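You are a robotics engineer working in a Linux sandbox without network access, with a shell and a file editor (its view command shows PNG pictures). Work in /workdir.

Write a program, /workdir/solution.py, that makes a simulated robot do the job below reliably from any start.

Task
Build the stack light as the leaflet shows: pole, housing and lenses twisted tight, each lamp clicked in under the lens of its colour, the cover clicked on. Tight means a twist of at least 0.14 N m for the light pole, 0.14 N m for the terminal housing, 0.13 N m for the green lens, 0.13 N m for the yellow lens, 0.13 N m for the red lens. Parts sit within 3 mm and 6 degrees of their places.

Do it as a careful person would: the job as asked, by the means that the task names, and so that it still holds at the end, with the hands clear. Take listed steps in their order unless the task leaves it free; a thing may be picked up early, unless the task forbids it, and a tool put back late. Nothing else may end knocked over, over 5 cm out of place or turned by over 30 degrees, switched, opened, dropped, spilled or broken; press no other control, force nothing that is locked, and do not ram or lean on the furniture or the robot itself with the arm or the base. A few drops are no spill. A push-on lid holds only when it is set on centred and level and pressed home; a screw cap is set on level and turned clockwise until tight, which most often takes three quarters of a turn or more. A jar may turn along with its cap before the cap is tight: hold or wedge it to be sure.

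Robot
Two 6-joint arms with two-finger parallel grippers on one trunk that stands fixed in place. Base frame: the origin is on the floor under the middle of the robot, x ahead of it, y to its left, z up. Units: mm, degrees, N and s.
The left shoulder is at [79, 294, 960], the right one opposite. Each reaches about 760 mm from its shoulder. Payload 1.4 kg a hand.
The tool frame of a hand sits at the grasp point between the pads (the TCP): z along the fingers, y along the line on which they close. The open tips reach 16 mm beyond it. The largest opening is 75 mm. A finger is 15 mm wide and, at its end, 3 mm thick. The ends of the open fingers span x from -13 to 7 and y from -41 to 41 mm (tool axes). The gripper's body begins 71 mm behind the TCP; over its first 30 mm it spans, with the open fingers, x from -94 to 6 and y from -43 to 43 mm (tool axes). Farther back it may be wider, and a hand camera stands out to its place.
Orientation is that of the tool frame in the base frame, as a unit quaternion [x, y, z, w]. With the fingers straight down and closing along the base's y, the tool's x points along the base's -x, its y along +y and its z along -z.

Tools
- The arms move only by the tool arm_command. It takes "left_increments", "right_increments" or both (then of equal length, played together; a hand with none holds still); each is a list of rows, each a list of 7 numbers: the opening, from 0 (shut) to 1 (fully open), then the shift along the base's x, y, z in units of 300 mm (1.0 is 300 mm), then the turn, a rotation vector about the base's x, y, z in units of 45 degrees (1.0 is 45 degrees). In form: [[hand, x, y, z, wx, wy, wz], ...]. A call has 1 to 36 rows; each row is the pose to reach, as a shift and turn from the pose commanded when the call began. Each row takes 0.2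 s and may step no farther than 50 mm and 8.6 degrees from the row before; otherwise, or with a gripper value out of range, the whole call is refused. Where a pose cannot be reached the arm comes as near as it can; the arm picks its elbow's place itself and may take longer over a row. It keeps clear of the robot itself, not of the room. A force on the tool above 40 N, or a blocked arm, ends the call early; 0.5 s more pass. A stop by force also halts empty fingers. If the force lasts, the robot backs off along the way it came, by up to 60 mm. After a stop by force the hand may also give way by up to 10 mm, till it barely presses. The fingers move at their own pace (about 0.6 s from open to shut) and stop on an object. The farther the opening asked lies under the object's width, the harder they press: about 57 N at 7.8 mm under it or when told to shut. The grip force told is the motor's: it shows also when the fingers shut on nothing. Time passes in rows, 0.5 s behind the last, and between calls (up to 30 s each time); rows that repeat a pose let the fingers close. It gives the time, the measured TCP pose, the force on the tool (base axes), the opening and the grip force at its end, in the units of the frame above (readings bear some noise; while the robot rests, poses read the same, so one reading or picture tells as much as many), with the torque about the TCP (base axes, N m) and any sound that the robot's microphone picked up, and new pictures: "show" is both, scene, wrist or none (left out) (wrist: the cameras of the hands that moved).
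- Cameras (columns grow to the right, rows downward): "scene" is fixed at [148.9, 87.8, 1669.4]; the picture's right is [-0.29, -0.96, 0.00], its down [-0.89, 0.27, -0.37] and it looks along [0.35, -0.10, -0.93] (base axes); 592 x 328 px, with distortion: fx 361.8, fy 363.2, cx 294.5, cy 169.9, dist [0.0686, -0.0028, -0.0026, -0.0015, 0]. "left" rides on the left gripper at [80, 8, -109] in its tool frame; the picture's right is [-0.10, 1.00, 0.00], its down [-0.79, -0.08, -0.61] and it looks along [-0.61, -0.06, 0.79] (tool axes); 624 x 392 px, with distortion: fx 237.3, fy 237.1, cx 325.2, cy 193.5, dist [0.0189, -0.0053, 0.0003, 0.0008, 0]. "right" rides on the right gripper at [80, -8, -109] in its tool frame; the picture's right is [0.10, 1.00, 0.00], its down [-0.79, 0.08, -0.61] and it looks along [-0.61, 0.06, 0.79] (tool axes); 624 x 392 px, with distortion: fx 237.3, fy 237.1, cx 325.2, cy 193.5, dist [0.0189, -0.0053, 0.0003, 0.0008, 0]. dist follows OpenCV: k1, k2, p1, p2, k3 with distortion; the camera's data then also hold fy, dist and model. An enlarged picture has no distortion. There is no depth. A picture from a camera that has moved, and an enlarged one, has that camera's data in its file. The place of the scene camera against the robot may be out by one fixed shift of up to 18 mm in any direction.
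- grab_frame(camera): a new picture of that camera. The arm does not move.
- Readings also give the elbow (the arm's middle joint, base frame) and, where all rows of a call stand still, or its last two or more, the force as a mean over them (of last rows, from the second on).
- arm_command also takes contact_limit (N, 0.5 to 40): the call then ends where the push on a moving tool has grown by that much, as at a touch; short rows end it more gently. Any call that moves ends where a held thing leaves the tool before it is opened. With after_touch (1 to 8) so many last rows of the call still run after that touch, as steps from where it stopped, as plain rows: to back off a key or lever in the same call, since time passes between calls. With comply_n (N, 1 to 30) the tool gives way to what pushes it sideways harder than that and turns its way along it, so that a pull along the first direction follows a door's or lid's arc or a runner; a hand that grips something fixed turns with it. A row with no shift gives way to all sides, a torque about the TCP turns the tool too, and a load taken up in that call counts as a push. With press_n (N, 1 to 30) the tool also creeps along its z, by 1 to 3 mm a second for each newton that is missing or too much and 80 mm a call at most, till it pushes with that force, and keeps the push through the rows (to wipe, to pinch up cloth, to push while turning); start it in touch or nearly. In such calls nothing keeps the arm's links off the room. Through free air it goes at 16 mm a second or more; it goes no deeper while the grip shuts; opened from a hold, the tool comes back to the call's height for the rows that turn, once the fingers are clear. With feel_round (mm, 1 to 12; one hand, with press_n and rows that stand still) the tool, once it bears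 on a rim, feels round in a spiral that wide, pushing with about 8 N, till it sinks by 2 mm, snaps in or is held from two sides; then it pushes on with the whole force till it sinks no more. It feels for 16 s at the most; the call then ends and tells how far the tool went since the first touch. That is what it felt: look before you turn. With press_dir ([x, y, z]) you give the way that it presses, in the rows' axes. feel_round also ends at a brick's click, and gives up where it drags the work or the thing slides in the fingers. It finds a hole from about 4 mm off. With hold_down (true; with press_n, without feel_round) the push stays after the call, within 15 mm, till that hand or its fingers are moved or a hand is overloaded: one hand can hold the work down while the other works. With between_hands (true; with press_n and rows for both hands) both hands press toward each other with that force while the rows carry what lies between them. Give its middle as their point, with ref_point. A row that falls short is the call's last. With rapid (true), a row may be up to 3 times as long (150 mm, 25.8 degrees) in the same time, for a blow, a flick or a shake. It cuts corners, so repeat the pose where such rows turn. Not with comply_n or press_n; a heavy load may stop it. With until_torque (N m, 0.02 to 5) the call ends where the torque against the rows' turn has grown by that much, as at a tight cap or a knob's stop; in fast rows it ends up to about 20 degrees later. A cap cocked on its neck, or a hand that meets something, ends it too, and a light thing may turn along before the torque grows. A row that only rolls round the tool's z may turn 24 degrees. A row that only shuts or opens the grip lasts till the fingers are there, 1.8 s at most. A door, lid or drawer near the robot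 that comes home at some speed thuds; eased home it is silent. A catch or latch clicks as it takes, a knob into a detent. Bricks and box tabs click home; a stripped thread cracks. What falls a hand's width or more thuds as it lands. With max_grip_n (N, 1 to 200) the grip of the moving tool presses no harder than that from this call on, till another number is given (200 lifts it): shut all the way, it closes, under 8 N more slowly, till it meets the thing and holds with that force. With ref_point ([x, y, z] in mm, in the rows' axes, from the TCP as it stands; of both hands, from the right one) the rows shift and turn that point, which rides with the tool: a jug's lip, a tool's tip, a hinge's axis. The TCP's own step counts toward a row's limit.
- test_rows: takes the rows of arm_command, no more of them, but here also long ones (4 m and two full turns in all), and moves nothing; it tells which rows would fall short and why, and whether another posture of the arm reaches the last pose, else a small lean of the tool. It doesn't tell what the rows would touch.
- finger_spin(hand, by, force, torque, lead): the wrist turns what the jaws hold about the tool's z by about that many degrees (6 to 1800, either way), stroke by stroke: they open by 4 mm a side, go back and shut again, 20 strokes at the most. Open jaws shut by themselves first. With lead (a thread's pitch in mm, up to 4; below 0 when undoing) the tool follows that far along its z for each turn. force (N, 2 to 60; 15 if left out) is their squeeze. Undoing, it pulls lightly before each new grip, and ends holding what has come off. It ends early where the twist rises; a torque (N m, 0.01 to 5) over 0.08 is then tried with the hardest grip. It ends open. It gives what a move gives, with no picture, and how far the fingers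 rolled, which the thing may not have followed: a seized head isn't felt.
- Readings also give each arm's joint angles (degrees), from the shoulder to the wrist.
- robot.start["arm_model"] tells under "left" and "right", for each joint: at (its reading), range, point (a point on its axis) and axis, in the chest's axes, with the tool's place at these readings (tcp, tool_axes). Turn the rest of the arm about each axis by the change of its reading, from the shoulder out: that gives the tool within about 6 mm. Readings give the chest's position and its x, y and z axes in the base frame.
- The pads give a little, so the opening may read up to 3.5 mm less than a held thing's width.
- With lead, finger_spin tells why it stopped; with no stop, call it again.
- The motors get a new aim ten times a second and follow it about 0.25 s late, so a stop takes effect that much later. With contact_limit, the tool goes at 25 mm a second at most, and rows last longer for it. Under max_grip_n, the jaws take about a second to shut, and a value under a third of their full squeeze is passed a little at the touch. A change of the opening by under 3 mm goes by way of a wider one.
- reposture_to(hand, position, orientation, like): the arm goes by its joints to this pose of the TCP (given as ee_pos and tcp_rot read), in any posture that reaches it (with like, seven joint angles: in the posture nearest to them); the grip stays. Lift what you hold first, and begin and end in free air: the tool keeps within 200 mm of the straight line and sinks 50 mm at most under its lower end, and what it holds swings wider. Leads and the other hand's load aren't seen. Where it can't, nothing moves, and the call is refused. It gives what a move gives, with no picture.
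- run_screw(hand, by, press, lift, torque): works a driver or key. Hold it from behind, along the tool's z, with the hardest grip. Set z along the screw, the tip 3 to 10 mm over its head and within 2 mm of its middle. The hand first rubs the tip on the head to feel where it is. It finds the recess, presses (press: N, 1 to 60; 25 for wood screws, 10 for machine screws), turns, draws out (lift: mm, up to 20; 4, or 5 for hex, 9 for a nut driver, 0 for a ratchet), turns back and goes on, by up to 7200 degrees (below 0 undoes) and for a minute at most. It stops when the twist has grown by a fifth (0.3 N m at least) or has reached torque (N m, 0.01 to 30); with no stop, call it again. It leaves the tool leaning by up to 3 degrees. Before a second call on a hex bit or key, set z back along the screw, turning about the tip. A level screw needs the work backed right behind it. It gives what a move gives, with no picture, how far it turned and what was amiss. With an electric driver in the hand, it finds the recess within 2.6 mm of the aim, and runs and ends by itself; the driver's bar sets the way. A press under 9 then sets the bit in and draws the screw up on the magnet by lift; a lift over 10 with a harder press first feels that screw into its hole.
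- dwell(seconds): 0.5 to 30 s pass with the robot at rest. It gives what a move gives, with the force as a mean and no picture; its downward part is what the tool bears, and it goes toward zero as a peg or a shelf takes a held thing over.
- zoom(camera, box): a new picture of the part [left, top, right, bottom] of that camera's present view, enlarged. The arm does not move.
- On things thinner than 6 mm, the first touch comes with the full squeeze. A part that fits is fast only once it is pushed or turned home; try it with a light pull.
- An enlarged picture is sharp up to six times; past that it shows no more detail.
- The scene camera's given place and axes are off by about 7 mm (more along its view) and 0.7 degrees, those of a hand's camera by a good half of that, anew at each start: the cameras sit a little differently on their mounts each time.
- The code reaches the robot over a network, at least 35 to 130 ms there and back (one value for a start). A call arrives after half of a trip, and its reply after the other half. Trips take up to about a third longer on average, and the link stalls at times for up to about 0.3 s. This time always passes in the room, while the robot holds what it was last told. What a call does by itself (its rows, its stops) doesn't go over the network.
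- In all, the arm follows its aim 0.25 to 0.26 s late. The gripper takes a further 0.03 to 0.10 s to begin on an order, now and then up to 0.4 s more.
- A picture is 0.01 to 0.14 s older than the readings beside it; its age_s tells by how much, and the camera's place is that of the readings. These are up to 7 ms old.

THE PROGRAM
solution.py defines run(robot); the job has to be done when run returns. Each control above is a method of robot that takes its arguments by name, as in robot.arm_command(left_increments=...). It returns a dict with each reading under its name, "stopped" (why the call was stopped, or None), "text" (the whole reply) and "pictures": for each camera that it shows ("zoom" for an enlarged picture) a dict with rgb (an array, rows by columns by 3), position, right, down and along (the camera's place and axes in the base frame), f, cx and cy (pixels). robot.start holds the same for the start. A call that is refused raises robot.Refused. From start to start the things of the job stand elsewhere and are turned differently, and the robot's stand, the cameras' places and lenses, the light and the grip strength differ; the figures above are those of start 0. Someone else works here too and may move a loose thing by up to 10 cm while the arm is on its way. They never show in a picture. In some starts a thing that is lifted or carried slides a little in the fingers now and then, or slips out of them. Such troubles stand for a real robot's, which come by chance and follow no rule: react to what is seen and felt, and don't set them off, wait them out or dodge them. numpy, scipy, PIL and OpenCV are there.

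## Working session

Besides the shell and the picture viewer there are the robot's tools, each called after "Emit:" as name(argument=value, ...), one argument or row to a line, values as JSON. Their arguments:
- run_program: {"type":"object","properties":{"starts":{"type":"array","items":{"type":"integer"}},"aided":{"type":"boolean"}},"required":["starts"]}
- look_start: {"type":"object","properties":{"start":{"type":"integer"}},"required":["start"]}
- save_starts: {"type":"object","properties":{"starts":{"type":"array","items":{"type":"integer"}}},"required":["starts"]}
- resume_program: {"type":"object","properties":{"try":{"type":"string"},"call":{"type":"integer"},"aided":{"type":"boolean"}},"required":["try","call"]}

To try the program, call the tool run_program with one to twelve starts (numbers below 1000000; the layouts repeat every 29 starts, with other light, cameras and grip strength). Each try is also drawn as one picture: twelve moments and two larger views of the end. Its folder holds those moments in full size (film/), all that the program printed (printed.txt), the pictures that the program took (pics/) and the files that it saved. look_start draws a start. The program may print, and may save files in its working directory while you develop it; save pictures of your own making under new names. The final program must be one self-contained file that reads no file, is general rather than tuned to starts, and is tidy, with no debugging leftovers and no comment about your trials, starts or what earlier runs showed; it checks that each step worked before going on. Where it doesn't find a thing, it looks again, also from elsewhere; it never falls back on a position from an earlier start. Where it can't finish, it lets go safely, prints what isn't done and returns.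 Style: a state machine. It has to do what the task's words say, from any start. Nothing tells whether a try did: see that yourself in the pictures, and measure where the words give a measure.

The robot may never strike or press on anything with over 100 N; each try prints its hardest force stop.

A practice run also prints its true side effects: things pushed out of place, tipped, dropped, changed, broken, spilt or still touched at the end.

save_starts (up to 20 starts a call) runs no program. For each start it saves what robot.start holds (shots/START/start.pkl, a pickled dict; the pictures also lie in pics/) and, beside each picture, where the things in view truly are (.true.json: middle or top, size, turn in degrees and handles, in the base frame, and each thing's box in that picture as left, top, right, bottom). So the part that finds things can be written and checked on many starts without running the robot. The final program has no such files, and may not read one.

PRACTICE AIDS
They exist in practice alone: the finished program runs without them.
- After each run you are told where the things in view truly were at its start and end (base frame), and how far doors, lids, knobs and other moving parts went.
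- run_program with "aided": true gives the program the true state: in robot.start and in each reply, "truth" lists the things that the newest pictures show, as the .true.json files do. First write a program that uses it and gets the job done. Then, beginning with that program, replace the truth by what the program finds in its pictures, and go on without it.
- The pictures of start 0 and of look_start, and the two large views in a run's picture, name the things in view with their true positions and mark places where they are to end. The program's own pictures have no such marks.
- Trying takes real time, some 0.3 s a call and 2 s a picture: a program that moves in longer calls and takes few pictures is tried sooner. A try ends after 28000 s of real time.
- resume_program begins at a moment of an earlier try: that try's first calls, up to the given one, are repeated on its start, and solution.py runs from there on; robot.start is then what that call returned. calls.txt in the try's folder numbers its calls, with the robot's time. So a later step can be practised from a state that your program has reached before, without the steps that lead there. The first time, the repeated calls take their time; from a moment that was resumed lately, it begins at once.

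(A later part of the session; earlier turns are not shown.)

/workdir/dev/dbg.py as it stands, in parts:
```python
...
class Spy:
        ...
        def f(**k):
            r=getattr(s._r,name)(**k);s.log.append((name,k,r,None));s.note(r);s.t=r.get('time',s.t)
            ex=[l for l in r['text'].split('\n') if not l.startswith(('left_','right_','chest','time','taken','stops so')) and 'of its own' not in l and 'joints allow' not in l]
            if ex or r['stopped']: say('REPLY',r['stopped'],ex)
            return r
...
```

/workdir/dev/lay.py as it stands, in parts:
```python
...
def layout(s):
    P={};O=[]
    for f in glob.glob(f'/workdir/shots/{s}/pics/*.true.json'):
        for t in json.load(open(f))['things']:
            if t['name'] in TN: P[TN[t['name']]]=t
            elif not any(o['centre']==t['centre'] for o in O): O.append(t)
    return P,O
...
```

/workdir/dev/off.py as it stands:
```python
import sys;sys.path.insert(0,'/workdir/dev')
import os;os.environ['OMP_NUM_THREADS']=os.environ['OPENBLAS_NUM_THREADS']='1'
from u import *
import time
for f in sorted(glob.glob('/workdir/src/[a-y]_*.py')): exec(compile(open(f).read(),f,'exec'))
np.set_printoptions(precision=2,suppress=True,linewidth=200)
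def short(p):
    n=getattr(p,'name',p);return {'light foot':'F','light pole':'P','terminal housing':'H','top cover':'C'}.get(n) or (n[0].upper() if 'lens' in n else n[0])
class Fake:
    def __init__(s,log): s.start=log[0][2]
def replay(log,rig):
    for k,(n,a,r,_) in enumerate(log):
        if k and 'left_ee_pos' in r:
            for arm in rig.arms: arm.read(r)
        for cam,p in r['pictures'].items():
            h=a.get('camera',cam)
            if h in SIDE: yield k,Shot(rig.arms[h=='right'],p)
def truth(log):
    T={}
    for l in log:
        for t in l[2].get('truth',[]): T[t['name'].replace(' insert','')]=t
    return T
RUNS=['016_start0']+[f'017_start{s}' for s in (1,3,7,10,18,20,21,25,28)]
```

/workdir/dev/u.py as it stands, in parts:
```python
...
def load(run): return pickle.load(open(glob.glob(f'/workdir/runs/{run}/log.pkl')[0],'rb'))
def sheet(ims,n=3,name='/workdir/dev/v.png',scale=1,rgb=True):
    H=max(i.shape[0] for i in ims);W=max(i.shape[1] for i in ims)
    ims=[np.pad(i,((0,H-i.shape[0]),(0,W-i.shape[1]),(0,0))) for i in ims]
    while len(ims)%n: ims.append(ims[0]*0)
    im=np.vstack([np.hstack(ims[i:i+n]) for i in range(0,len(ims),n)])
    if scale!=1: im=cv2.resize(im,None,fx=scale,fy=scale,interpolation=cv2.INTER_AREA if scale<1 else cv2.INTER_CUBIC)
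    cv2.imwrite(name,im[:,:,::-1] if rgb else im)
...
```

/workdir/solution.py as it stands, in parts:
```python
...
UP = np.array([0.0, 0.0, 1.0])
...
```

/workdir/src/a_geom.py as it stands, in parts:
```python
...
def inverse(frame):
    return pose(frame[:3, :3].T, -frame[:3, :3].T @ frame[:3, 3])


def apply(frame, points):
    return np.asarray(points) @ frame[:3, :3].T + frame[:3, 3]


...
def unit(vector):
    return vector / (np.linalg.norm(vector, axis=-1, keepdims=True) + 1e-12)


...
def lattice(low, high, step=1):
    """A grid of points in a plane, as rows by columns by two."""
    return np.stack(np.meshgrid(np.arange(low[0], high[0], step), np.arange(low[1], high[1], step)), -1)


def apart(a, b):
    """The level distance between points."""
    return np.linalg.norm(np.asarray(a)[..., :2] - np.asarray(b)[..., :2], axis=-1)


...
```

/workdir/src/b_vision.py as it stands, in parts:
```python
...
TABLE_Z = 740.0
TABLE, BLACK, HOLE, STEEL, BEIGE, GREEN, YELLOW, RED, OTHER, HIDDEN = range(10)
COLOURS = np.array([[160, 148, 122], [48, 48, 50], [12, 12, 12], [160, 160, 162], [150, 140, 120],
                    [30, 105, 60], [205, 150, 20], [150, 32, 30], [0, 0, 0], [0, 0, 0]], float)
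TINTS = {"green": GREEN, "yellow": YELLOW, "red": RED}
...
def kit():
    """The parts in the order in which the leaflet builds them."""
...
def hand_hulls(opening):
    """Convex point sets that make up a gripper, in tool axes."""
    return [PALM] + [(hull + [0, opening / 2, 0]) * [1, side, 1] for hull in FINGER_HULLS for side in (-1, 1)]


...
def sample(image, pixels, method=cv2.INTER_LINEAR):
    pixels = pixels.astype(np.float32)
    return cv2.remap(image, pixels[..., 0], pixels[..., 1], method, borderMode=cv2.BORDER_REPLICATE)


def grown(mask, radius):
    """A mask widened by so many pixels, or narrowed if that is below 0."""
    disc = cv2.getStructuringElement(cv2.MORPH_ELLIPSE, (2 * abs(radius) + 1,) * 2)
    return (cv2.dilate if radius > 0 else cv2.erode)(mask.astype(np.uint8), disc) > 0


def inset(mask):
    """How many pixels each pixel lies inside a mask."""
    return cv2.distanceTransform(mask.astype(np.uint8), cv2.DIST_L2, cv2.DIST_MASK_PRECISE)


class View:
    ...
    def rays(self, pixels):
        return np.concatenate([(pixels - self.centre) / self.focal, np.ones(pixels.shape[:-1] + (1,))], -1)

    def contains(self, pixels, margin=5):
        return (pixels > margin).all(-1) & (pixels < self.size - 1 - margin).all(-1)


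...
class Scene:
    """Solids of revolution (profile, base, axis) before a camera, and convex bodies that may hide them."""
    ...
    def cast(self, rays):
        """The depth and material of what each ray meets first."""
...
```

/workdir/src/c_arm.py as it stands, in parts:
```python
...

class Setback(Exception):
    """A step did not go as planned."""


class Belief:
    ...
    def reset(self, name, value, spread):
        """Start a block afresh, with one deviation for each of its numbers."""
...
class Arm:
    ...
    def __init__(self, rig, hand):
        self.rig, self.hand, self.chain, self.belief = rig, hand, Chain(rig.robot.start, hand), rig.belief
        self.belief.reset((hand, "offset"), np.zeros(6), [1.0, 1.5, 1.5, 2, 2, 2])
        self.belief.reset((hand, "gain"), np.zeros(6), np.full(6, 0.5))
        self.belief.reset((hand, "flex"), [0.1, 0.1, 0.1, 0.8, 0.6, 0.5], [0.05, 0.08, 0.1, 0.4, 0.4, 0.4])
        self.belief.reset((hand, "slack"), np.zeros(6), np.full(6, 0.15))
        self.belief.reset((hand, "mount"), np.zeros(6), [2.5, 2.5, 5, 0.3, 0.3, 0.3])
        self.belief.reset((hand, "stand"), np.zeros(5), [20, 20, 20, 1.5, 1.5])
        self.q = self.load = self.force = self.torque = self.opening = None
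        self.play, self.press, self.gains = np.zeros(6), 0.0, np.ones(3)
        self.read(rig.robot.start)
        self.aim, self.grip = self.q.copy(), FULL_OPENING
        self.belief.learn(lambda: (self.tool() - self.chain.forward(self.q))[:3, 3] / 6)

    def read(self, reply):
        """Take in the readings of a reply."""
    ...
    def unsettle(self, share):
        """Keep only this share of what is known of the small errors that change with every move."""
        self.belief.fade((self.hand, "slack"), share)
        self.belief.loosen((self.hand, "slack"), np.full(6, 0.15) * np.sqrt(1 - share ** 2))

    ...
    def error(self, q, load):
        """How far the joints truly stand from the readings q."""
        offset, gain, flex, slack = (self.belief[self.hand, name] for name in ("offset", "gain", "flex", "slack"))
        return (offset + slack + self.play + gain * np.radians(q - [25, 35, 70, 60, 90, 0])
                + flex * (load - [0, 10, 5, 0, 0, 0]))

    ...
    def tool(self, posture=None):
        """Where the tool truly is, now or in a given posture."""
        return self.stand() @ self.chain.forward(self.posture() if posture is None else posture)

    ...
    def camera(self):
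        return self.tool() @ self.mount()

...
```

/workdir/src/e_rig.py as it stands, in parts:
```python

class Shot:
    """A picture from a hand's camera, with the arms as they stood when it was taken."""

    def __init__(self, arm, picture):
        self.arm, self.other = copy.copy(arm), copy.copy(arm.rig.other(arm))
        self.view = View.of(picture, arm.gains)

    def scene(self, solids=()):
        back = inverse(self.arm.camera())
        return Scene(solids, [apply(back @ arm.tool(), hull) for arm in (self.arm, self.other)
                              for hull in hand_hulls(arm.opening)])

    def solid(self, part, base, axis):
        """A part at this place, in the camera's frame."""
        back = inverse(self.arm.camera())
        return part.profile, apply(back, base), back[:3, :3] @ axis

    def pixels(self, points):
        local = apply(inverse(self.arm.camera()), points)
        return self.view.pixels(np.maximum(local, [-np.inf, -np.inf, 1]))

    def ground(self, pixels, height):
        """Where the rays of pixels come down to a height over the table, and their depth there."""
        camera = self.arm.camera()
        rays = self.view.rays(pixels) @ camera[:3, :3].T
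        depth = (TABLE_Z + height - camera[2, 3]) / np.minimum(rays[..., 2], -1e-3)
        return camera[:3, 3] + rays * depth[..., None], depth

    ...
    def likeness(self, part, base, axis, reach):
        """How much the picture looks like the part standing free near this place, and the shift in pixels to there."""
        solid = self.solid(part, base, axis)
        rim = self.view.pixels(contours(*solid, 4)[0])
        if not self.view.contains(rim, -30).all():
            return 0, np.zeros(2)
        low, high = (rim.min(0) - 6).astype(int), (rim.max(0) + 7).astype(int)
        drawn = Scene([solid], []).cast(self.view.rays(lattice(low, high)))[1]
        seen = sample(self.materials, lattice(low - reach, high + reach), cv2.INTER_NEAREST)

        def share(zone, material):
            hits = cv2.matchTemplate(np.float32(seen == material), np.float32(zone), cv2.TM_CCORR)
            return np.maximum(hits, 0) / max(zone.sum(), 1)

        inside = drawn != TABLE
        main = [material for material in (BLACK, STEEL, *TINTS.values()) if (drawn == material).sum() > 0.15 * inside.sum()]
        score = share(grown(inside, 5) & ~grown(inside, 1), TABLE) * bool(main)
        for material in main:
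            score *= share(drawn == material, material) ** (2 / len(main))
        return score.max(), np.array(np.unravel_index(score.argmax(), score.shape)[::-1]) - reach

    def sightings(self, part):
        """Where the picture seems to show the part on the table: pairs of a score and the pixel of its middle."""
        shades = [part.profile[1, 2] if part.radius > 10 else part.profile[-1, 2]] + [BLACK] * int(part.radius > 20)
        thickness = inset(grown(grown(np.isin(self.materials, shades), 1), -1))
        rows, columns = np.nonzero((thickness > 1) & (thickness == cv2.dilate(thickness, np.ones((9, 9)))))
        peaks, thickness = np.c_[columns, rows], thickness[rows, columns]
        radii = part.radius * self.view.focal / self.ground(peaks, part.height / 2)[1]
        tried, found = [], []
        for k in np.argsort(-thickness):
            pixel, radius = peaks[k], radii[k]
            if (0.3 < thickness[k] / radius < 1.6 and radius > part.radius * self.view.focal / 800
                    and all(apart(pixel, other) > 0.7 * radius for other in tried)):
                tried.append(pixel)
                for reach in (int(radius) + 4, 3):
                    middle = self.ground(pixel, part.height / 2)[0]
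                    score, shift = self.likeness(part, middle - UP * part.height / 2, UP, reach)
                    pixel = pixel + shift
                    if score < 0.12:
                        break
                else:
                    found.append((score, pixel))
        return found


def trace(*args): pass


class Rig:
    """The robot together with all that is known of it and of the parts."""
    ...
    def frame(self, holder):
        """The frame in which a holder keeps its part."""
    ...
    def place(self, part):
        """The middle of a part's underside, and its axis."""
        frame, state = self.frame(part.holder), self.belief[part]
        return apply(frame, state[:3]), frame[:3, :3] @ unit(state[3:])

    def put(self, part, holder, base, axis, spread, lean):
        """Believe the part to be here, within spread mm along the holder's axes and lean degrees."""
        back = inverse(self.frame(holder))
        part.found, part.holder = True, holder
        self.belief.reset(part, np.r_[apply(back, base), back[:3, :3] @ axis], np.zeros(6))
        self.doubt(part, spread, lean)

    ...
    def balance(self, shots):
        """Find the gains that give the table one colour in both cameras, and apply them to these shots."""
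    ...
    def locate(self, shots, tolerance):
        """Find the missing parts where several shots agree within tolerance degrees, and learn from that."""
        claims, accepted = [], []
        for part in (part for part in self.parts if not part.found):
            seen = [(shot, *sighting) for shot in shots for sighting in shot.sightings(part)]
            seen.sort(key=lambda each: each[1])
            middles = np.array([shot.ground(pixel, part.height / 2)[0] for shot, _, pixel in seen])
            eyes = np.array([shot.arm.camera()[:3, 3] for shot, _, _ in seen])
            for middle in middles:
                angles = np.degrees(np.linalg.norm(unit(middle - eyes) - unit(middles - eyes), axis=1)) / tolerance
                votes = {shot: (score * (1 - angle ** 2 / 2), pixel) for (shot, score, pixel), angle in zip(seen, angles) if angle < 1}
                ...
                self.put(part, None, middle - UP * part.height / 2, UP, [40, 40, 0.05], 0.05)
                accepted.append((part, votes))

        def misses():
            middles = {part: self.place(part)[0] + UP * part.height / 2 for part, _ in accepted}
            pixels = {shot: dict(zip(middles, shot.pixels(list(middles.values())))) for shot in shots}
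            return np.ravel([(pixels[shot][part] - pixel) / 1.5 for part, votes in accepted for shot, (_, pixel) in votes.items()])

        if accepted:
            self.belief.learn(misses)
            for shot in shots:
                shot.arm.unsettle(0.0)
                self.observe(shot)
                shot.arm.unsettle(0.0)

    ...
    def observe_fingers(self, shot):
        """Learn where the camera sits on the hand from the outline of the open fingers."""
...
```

```bash
cd /workdir; python3 - <<'E'
s=open('src/c_arm.py').read()
a=s.index('        self.belief.reset((hand, "offset")');b=s.index("        self.q = self.load = self.force")
s=s[:a]+'''        for name, (value, spread) in ARM_ERRORS.items():
            self.belief.reset((hand, name), value, spread)
'''+s[b:]
s=s.replace('''

class Setback''','''SLACK = 0.11  # degrees of joint error that change with every move

# What is learnt of an arm from its pictures: the expected values and their spreads.
ARM_ERRORS = {
    "offset": ([0] * 6, [0.5, 0.6, 0.7, 2.4, 1.8, 2.2]),
    "gain": ([0] * 6, [0.15, 0.3, 0.3, 0.5, 0.3, 0.15]),
    "flex": ([0.08, 0.08, 0.08, 0.6, 0.6, 0.5], [0.02, 0.04, 0.05, 0.3, 0.3, 0.3]),
    "slack": ([0] * 6, [SLACK] * 6),
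    "stand": ([0, 0, 0, 0, -1], [15, 5, 5, 0.25, 0.5]),
    "mount": ([0] * 6, [2.7, 2.7, 5.5, 0.35, 0.35, 0.35]),
}


class Setback''',1)
s=s.replace("np.full(6, 0.15) * np.sqrt","np.full(6, SLACK) * np.sqrt")
s=s.replace('''        return (offset + slack + self.play + gain * np.radians(q - [25, 35, 70, 60, 90, 0])
                + flex * (load - [0, 10, 5, 0, 0, 0]))''','''        return offset + slack + self.play + gain * np.radians(q - [25, 35, 70, 60, 90, 0]) + flex * load''')
open('src/c_arm.py','w').write(s)
s=open('src/e_rig.py').read()
a=s.index("        def share(zone, material):");b=s.index("        return score.max(),")
s=s[:a]+'''        def share(zone, materials):
            hits = cv2.matchTemplate(np.float32(np.isin(seen, materials)), np.float32(zone), cv2.TM_CCORR)
            return np.clip(hits / max(zone.sum(), 1), 0, 1)

        inside = drawn != TABLE
        main = [material for material in (BLACK, STEEL, *TINTS.values()) if (drawn == material).sum() > 0.15 * inside.sum()]
        body = np.isin(drawn, main)
        score = (share(grown(inside, 6) & ~grown(inside, 2), [TABLE]) ** 0.7 * share(body & ~grown(body, -3), main)
                 * (1 - share(grown(inside, 3) & ~grown(inside, 1), main)))
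        for material in main:
            score *= share(drawn == material, [material])
'''+s[b:]
s=s.replace("(rim.min(0) - 6).astype(int), (rim.max(0) + 7)","(rim.min(0) - 7).astype(int), (rim.max(0) + 8)")
s=s.replace("found.append((score, pixel))","found.append(Sighting(score, self, part, pixel, radius, self.ground(pixel, part.height / 2)[0]))")
s=s.replace("Where the picture seems to show the part on the table: pairs of a score and the pixel of its middle.","Where the picture seems to show the part on the table.")
s=s.replace('''

class Shot:''','''

Sighting = namedtuple("Sighting", "score shot part pixel radius middle")


def best_claim(sightings, tolerance):
    """The strongest set of sightings of one part that agree within tolerance degrees, and its strength."""
    middles = np.array([each.middle for each in sightings])
    eyes = np.array([each.shot.arm.camera()[:3, 3] for each in sightings])
    best = [], 0
    for first in sightings:
        angles = np.degrees(np.linalg.norm(unit(first.middle - eyes) - unit(middles - eyes), axis=1)) / tolerance
        votes = sorted(((each.score * (1 - angle ** 2 / 2), each) for each, angle in zip(sightings, angles)
                        if each.part is first.part and angle < 1), key=lambda vote: -vote[0])
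        strength = sum(weight * 0.85 ** k for k, (weight, _) in enumerate(votes))
        if strength > best[1] and len({each.shot for _, each in votes}) > 1:
            best = [each for _, each in votes], strength
    return best


class Shot:''',1)
a=s.index("        claims, accepted = [], []");b=s.index("        if accepted:")
s=s[:a]+'''        places = [(self.place(part)[0], part.radius) for part in self.parts if part.found and part.holder is None]
        sightings = [each for part in self.parts if not part.found for shot in shots for each in shot.sightings(part)
                     if all(apart(each.middle, base) > radius for base, radius in places)]
        accepted = []
        while sightings:
            claim, strength = best_claim(sightings, tolerance)
            if strength < 0.6:
                break
            part = claim[0].part
            trace('claim', claim, strength, sightings, tolerance)
            self.put(part, None, claim[0].middle - UP * part.height / 2, UP, [40, 40, 0.05], 0.05)
            accepted += claim
            sightings = [each for each in sightings if each.part is not part and not any(
                each.shot is used.shot and apart(each.pixel, used.pixel) < used.radius for used in claim)]

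        def misses():
            return np.ravel([(each.shot.pixels(self.place(each.part)[0] + UP * each.part.height / 2) - each.pixel) / 2
                             for each in accepted])

'''+s[b:]
s=s.replace('''                else:
                    found.append(''','''                else:
                    found = [each for each in found if apart(each.pixel, pixel) > radius / 2]
                    found.append(''')
open('src/e_rig.py','w').write(s)
E
cat > dev/t8.py <<'E'
from off import *
import off
for run in sys.argv[1:] or RUNS:
    log=load(run)[:26];rig=Rig(Fake(log));T=truth(log);t0=time.time()
    shots=[s for k,s in replay(log,rig)];rig.balance(shots)
    fs=[rig.observe_fingers(s) for s in shots[::-1]]
    C={};SC=[]
    def tr(kind,*a):
        if kind=='claim':
            p=a[0][0].part;m=a[0][0].middle
            C[p]=(a[1],best_claim([s for s in a[2] if s.part is not p and apart(s.middle,m)<30],a[3])[1],best_claim([s for s in a[2] if s.part is p and all(apart(s.middle,T[q.name]['centre'])>50 for q in rig.parts)],a[3])[1])
        if kind=='observe': SC.extend(a[3].values())
    off.trace=tr
    rig.locate(shots,7)
    print(run[9:],*[short(p)+("%.1f/%.1f/%.1f:"%C[p]+f"{apart(rig.place(p)[0],T[p.name]['centre']):.0f}" if p.found else '--') for p in rig.parts],f'{time.time()-t0:.0f}s',f"{np.mean(SC):.2f}")
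    rig.robot=None;pickle.dump((rig,shots,T),open(f'/tmp/rig_{run[9:]}.pkl','wb'))
E
python3 dev/t8.py
```

```text
0 F3.2/0.8/0.0:2 P3.3/0.0/0.9:3 H2.2/0.0/0.0:2 g2.5/0.0/0.0:4 G2.9/0.0/0.0:5 y4.0/0.0/0.0:3 Y3.1/1.4/0.0:3 r2.3/0.0/0.5:4 R2.6/1.1/0.0:4 C3.2/1.4/1.5:3 15s 0.93
1 F1.7/0.0/0.6:5 P2.1/0.0/0.9:5 H3.0/2.4/0.8:3 g2.7/0.4/0.0:4 G2.4/1.1/0.0:4 y2.5/0.0/0.2:5 Y2.2/0.7/0.0:4 r2.2/0.0/0.0:4 R1.1/0.0/0.0:5 C1.9/0.0/1.5:4 14s 0.92
3 F2.0/0.0/0.0:1 P3.2/0.0/1.4:1 H2.4/1.1/0.9:1 g4.1/0.0/0.0:2 G2.5/0.8/0.0:1 y4.5/2.1/0.0:2 Y2.8/1.0/0.0:0 r2.8/0.0/0.0:1 R2.7/1.4/0.0:1 C2.2/0.0/0.0:1 14s 0.95
7 F4.0/1.3/0.5:3 P4.0/0.0/0.9:1 H3.8/2.1/0.0:2 g4.1/0.0/0.0:2 G2.7/0.8/0.0:2 y4.0/0.0/0.3:3 Y2.0/0.0/0.0:3 r2.5/0.0/0.0:2 R1.5/0.0/0.8:2 C2.2/0.0/0.9:1 14s 0.93
10 F3.8/1.4/0.0:1 P3.1/0.0/0.9:1 H3.1/0.0/0.0:1 g3.5/0.0/0.0:1 G3.5/1.6/0.0:0 y5.0/0.0/0.0:1 Y1.8/0.0/0.0:1 r2.4/0.0/0.0:2 R3.1/0.0/0.0:1 C3.8/0.6/2.1:1 14s 0.96
18 F1.5/0.0/0.4:1 P3.3/0.0/0.7:2 H2.8/0.3/0.6:1 g2.7/0.0/2.2:2 G2.6/0.2/0.0:2 y4.4/0.0/3.2:2 Y2.3/0.0/0.6:2 r1.8/0.0/1.8:1 R1.6/0.0/0.0:1 C3.2/1.2/1.0:1 16s 0.93
20 F3.2/1.1/0.6:2 P3.3/0.0/1.2:1 H2.6/0.0/0.7:1 g3.5/0.0/0.0:2 G2.2/0.0/0.0:3 y4.3/0.0/0.0:2 Y2.1/0.0/0.5:2 r2.5/0.0/0.0:2 R1.0/0.0/0.0:3 C4.5/0.4/2.0:2 17s 0.94
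21 F1.2/0.0/0.4:3 P2.7/0.0/2.5:2 H2.8/0.3/0.7:3 g3.9/1.9/0.0:2 G2.9/1.1/0.0:2 y4.4/3.2/3.0:2 Y2.6/0.0/0.0:2 r1.1/0.0/0.0:3 R1.3/0.8/1.0:2 C4.2/1.1/1.1:2 14s 0.94
25 F3.7/1.4/0.0:2 P2.4/0.0/0.6:2 H3.9/2.3/0.0:1 g3.6/0.0/0.0:2 G2.1/0.0/0.0:2 y3.5/0.0/1.2:2 Y2.9/0.0/0.0:1 r2.1/0.0/0.0:1 R2.9/0.0/0.0:1 C3.2/0.0/0.4:1 16s 0.93
28 F3.1/0.0/0.0:0 P3.8/0.0/0.7:1 H3.6/0.3/0.0:1 g4.0/0.0/0.0:1 G3.7/1.0/0.0:2 y4.7/0.0/0.0:1 Y1.4/0.0/0.0:2 r2.5/0.0/0.0:2 R1.5/0.0/0.0:3 C4.5/0.0/1.9:2 15s 0.95
```

```bash
cd /workdir; cat > dev/t13.py <<'E'
from off import *
pal=np.vstack([COLOURS[:-2],[255,0,255],[0,0,120]]).astype(np.uint8);pal[STEEL]=[120,200,255]
ims=[]
def crop(s,px,txt):
    g=lattice(px-32,px+32)[:64,:64];a=np.hstack([sample(s.view.rgb,g).clip(0,255).astype(np.uint8),pal[sample(s.materials,g,cv2.INTER_NEAREST)]])[::-1,::-1]
    a=cv2.resize(a,None,fx=2,fy=2,interpolation=0);cv2.putText(a,txt,(2,12),0,.45,(255,255,255));ims.append(a)
for run in RUNS:
    rig,shots,T=pickle.load(open(f'/tmp/rig_{run[9:]}.pkl','rb'))
    S=[e for p in rig.parts for s in shots for e in s.sightings(p)]
    bad=sorted([e for e in S if all(apart(e.middle,rig.place(q)[0])>q.radius+5 for q in rig.parts)],key=lambda e:-e.score)
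    print(run,[(short(e.part),round(float(e.score),2)) for e in bad[:8]],bad and best_claim(bad,3)[1])
    for e in bad[:2]: crop(e.shot,e.pixel,f'{short(e.part)} {e.score:.2f}')
    if run[9:] in('1','20'):
        p=rig.parts[8]
        for s in shots[2::2]:
            px=s.pixels(rig.place(p)[0]+UP*26)
            if s.view.contains(px): crop(s,px,f'true R {s.likeness(p,*rig.place(p),2)[0]:.2f}')
sheet(ims,6)
E
python3 dev/t13.py
```

```text
016_start0 [('C', 0.54), ('C', 0.53), ('C', 0.51), ('C', 0.49), ('C', 0.46), ('C', 0.46), ('C', 0.45), ('C', 0.45)] 1.42725432618787
017_start1 [('C', 0.55), ('C', 0.52), ('C', 0.52), ('C', 0.51), ('C', 0.48), ('C', 0.47), ('C', 0.43), ('C', 0.42)] 1.4056751297877865
017_start3 [('C', 0.51), ('C', 0.5), ('C', 0.5), ('C', 0.5), ('C', 0.49), ('C', 0.49), ('C', 0.49), ('C', 0.47)] 1.3394340599218353
017_start7 [('C', 0.47), ('C', 0.39), ('C', 0.39), ('P', 0.35), ('C', 0.35), ('C', 0.34), ('C', 0.31), ('C', 0.29)] 0.9747312309323561
017_start10 [('C', 0.57), ('C', 0.53), ('C', 0.51), ('C', 0.5), ('C', 0.5), ('C', 0.5), ('C', 0.49), ('C', 0.49)] 1.7441777491783808
017_start18 [('C', 0.5), ('C', 0.48), ('C', 0.47), ('C', 0.46), ('C', 0.46), ('C', 0.43), ('C', 0.43), ('C', 0.43)] 1.2662874148480265
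017_start20 [('C', 0.57), ('C', 0.52), ('C', 0.51), ('C', 0.51), ('C', 0.46), ('C', 0.45), ('C', 0.45), ('C', 0.44)] 1.1740647554840455
017_start21 [('C', 0.55), ('C', 0.52), ('C', 0.46), ('C', 0.42), ('P', 0.35), ('C', 0.35), ('P', 0.32), ('P', 0.3)] 1.4838698853339523
017_start25 [('C', 0.54), ('C', 0.53), ('C', 0.51), ('C', 0.5), ('C', 0.49), ('C', 0.49), ('C', 0.48), ('C', 0.47)] 1.4119666439700103
017_start28 [('C', 0.52), ('C', 0.52), ('C', 0.49), ('C', 0.47), ('C', 0.46), ('C', 0.44), ('C', 0.43), ('C', 0.4)] 1.6078054475936818
```

View /workdir/dev/v.png

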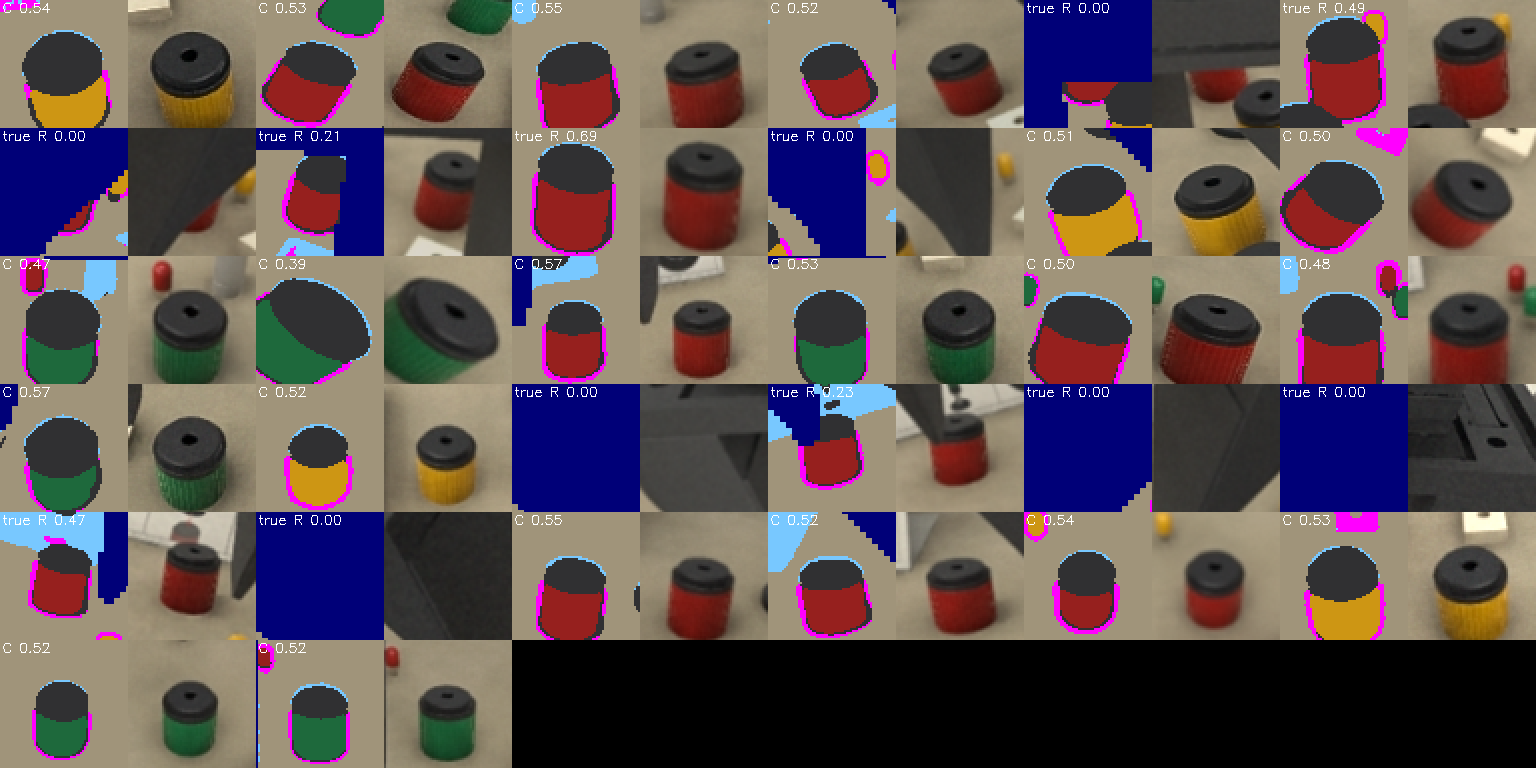

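```bash
cd /workdir; python3 - <<'E'
s=open('src/e_rig.py').read()
s=s.replace("* (1 - share(grown(inside, 3) & ~grown(inside, 1), main)))","* (1 - share(grown(inside, 3) & ~grown(inside, 1), main + list(TINTS.values()))) ** 2)")
s=s.replace("< used.radius for used","< 1.2 * used.radius for used")
a=s.index("        places = [(self.place(part)[0], part.radius)");b=s.index("        accepted = []")
s=s[:a]+'''        sightings = [each for part in self.parts if not part.found for shot in shots for each in shot.sightings(part)
                     if shot.scene(self.layout()).cast(shot.view.rays(each.pixel))[1] == TABLE]
'''+s[b:]
s=s.replace('''    def scene(self, solids=()):
        back = inverse(self.arm.camera())
        return Scene(solids, [apply(back @ arm.tool(), hull) for arm in (self.arm, self.other)
                              for hull in hand_hulls(arm.opening)])
''','''    def scene(self, layout=None):
        """Both grippers and the parts of a layout, in the camera's frame."""
        back = inverse(self.arm.camera())
        return Scene([self.solid(part, *place) for part, place in (layout or {}).items()],
                     [apply(back @ arm.tool(), hull) for arm in (self.arm, self.other) for hull in hand_hulls(arm.opening)])
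''')
s=s.replace('''    def put(self, part''','''    def layout(self):
        """The places of the parts that are neither missing nor in a hand."""
        return {part: self.place(part) for part in self.parts if part.found and not isinstance(part.holder, Arm)}

    def put(self, part''')
open('src/e_rig.py','w').write(s)
E
cat > src/f_space.py <<'E'


# ---------------------------------------------------------------- planning


class Space:
    """Where the table is bare, and how high the things stand that are no part of the kit."""
    CELL, LOW, HIGH = 5, np.array([-300, -900]), np.array([1000, 900])
    LEVELS = (0, 20, 40, 70, 110, 160, 220, 280)

    def __init__(self, rig, shots):
        self.cells = lattice(self.LOW, self.HIGH, self.CELL)
        heights = self.carve(shots, rig.layout())
        self.margins = inset(heights == 0) * self.CELL
        table = self.hull(self.margins > 10)
        reach = np.min([apart(self.cells, arm.chain.base) for arm in rig.arms], axis=0)
        before_table = self.hull(table | (reach < 420)) & ~table
        self.heights = np.minimum(heights, np.where(before_table, 40, np.maximum(40, 1.5 * (reach - 270))))
        self.distances = [np.maximum(inset(self.heights <= height) - 0.5, 0) * self.CELL for height in self.LEVELS[:-1]]

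    def carve(self, shots, layout):
        """For each cell, the lowest level through which the table was seen."""
        pictures = []
        for shot in shots:
            picture = np.where(shot.materials == HIDDEN, HIDDEN, OTHER).astype(np.uint8)
            picture[grown(shot.scene(layout).mask(shot.view), 2) & ~grown(picture == HIDDEN, 3)] = BLACK
            picture[grown(grown(shot.materials == TABLE, -2), 2)] = TABLE
            pictures.append(picture)
        heights = np.full(self.cells.shape[:2], self.LEVELS[-1])
        for height in self.LEVELS[-2::-1]:
            points = np.insert(self.cells, 2, TABLE_Z + height, axis=2)
            seen = np.array([sample(picture, shot.pixels(points), cv2.INTER_NEAREST) for shot, picture in zip(shots, pictures)])
            free = (seen == TABLE).any(0) | ((seen == BLACK).any(0) & (seen != OTHER).all(0))
            for part, (base, _) in layout.items():
                free |= apart(self.cells, base) < part.radius + 10
            heights[grown(grown(grown(free, 1), -3), 2)] = height
        return heights

    @staticmethod
    def hull(mask):
        mask = mask.astype(np.uint8)
        return cv2.fillConvexPoly(mask, cv2.convexHull(cv2.findNonZero(mask)), 1) > 0

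    def read(self, grid, points):
        index = np.clip(np.round((points[..., :2] - self.LOW) / self.CELL).astype(int), 0, np.array(grid.shape[::-1]) - 1)
        return grid[index[..., 1], index[..., 0]]

    def distance(self, points):
        """How far points are from the nearest foreign thing."""
        return np.min([np.hypot(self.read(grid, points), np.maximum(points[..., 2] - TABLE_Z - top, 0))
                       for grid, top in zip(self.distances, self.LEVELS[1:])], axis=0)

    def spots(self, radius):
        """Places with this much bare table around them."""
        return np.insert(self.cells[::3, ::3][self.margins[::3, ::3] > radius], 2, TABLE_Z, axis=1).astype(float)
E
cat > dev/t14.py <<'E'
from off import *
def draw(space,rig,sc=2):
    im=np.dstack([255-space.heights*.6]*3);im[space.heights==0]=[200,230,180];im[space.heights==20]=[250,200,120];im[space.heights==40]=[200,200,250]
    im=cv2.resize(im.astype(np.uint8),None,fx=sc,fy=sc,interpolation=0);f=lambda p:tuple(int(v) for v in ((np.array(p[:2])-space.LOW)/space.CELL+.5)*sc)
    for p,(b,a) in rig.layout().items(): cv2.circle(im,f(b),int(p.radius*sc/5),COLOURS[int(p.profile[5 if p.radius<10 else 1,2])].tolist(),-1)
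    for a in rig.arms: cv2.circle(im,f(a.chain.base),int(340*sc/5),(0,0,255))
    return im,f
def fin(im,sc=2): return im[60*sc:-30*sc,50*sc:].transpose(1,0,2)[::-1,::-1]
if __name__=='__main__':
  ims=[]
  for run in RUNS:
    rig,shots,T=pickle.load(open(f'/tmp/rig_{run[9:]}.pkl','rb'));t0=time.time();sp=Space(rig,shots);ims.append(fin(draw(sp,rig)[0]))
  print(time.time()-t0);sheet(ims,4,scale=.85)
E
python3 dev/t14.py
```

```text
1.0477139949798584
```

View /workdir/dev/v.png

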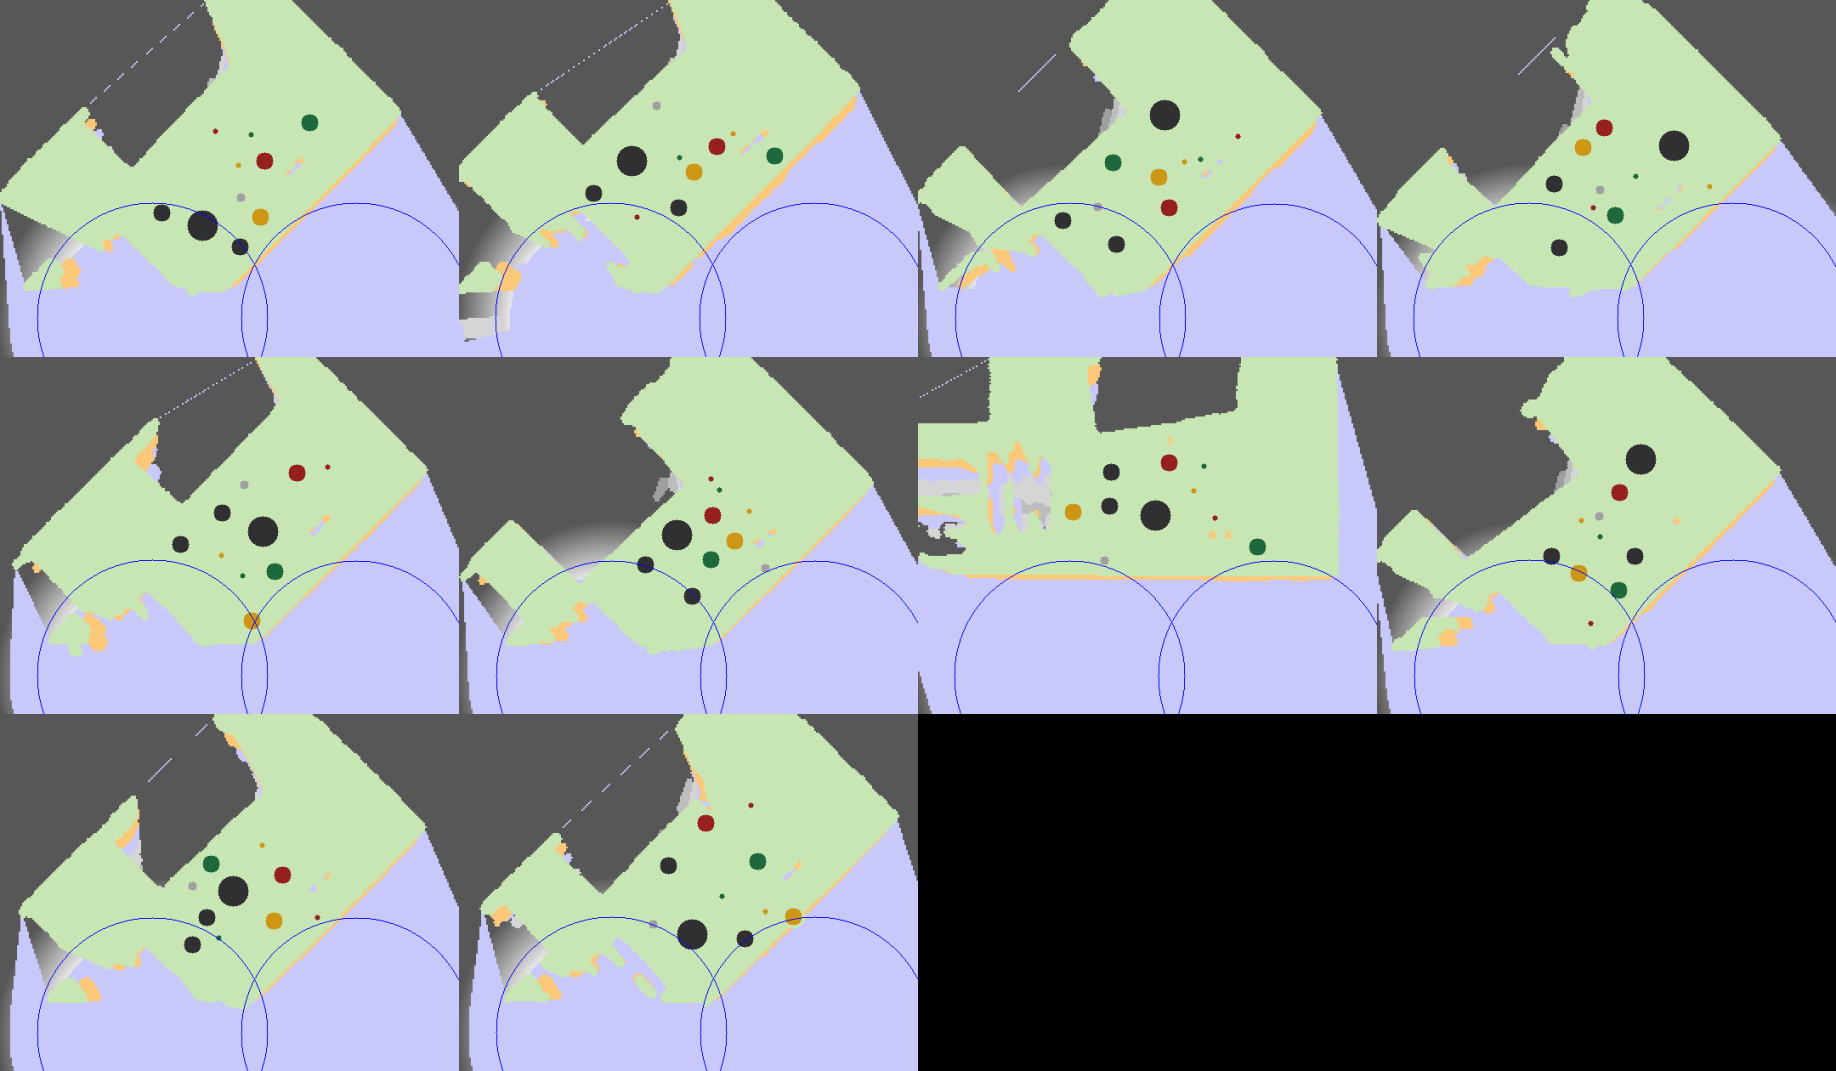

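```bash
cd /workdir; python3 - <<'E'
s=open('src/f_space.py').read()
s=s.replace("free = (seen == TABLE).any(0) | ((seen == BLACK).any(0) & (seen != OTHER).all(0))","free = (seen == TABLE).sum(0) + 0.5 * (seen == BLACK).any(0) > (seen == OTHER).sum(0)")
s=s.replace("part.radius + 10","part.radius + 8")
s=s.replace("heights[grown(grown(grown(free, 1), -3), 2)] = height","heights[grown(grown(grown(free, -2), 3), -1)] = height")
open('src/f_space.py','w').write(s)
E
sed -i 's/sheet(ims,4,scale=.85)/sheet(ims,5,scale=.6)/' dev/t14.py; python3 dev/t14.py
```

```text
1.0272295475006104
```

View /workdir/dev/v.png

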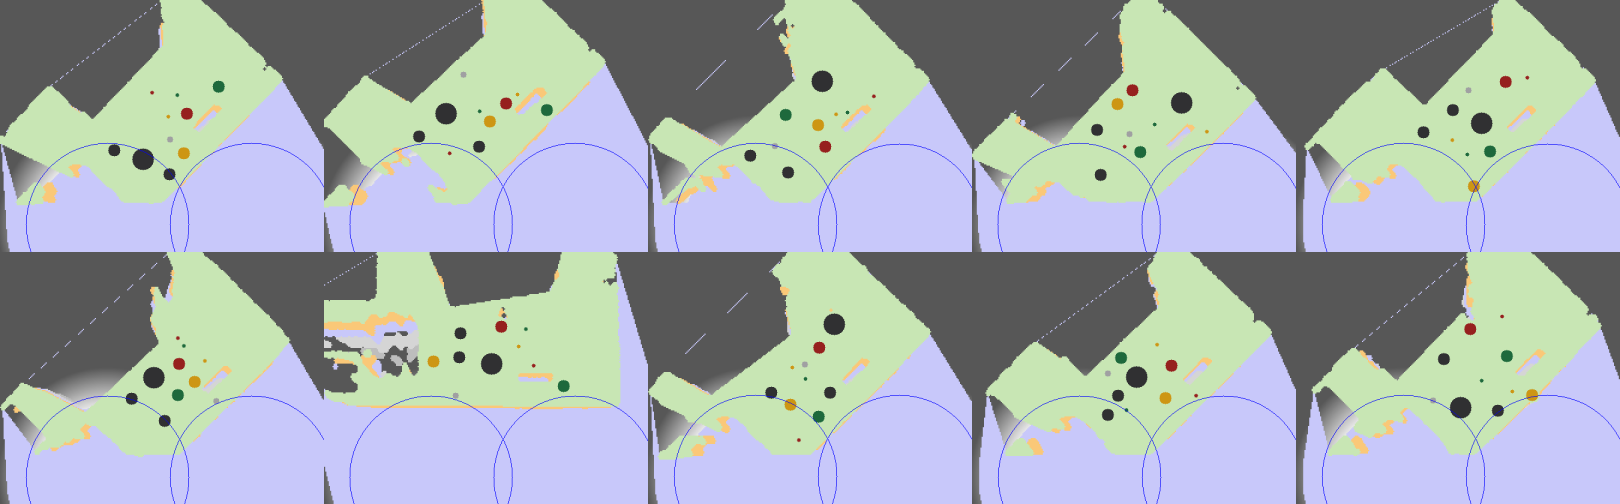

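```bash
cd /workdir; python3 - <<'E'
s=open('src/f_space.py').read()
s=s.replace("free = (seen == TABLE).sum(0) + 0.5 * (seen == BLACK).any(0) > (seen == OTHER).sum(0)\n","free = (seen == TABLE).sum(0) + 0.5 * (seen == BLACK).sum(0) > (seen == OTHER).sum(0)\n            free |= (seen == TABLE).any(0) & (height > 0)\n")
open('src/f_space.py','w').write(s)
E
cd dev; python3 - <<'E'
from off import *
import off,sys
rig,shots,T=pickle.load(open('/tmp/rig_0.pkl','rb'))
c=rig.arms[0].chain;print(c.points,c.axes,c.tool,sep='\n')
# robot shelf: ortho views at candidate heights
ims=[]
for z in(860,890):
    g=lattice((-50,-500),(300,500),2.5);P=np.insert(g,2,z,axis=2)
    acc=[np.where((sample(s.materials,s.pixels(P),cv2.INTER_NEAREST)!=HIDDEN)[...,None],sample(s.view.rgb,s.pixels(P)),np.nan) for s in shots]
    im=np.nan_to_num(np.nanmean(acc,0)).clip(0,255).astype(np.uint8)
    for x in(100,150): im[::4,int((x+50)/2.5)]=[255,0,0]
    ims.append(im.transpose(1,0,2)[::-1,::-1])
sheet(ims,2,scale=1.6)
E
```

```text
[[  60.26  299.89  919.1 ]
 [  80.25  299.85  960.  ]
 [  80.22  299.82 1224.04]
 [ 325.21  299.76 1283.98]
 [ 399.22  299.74 1323.51]
 [ 434.52  299.8  1284.06]]
[[ 0.  0. -1.]
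 [ 0.  1.  0.]
 [ 0.  1.  0.]
 [ 0.  1.  0.]
 [ 0. -0.  1.]
 [-1.  0. -0.]]
[[   0.      0.      1.    565.51]
 [   0.      1.     -0.    299.74]
 [  -1.      0.      0.   1240.04]
 [   0.      0.      0.      1.  ]]<stdin>:10: RuntimeWarning: Mean of empty slice
```

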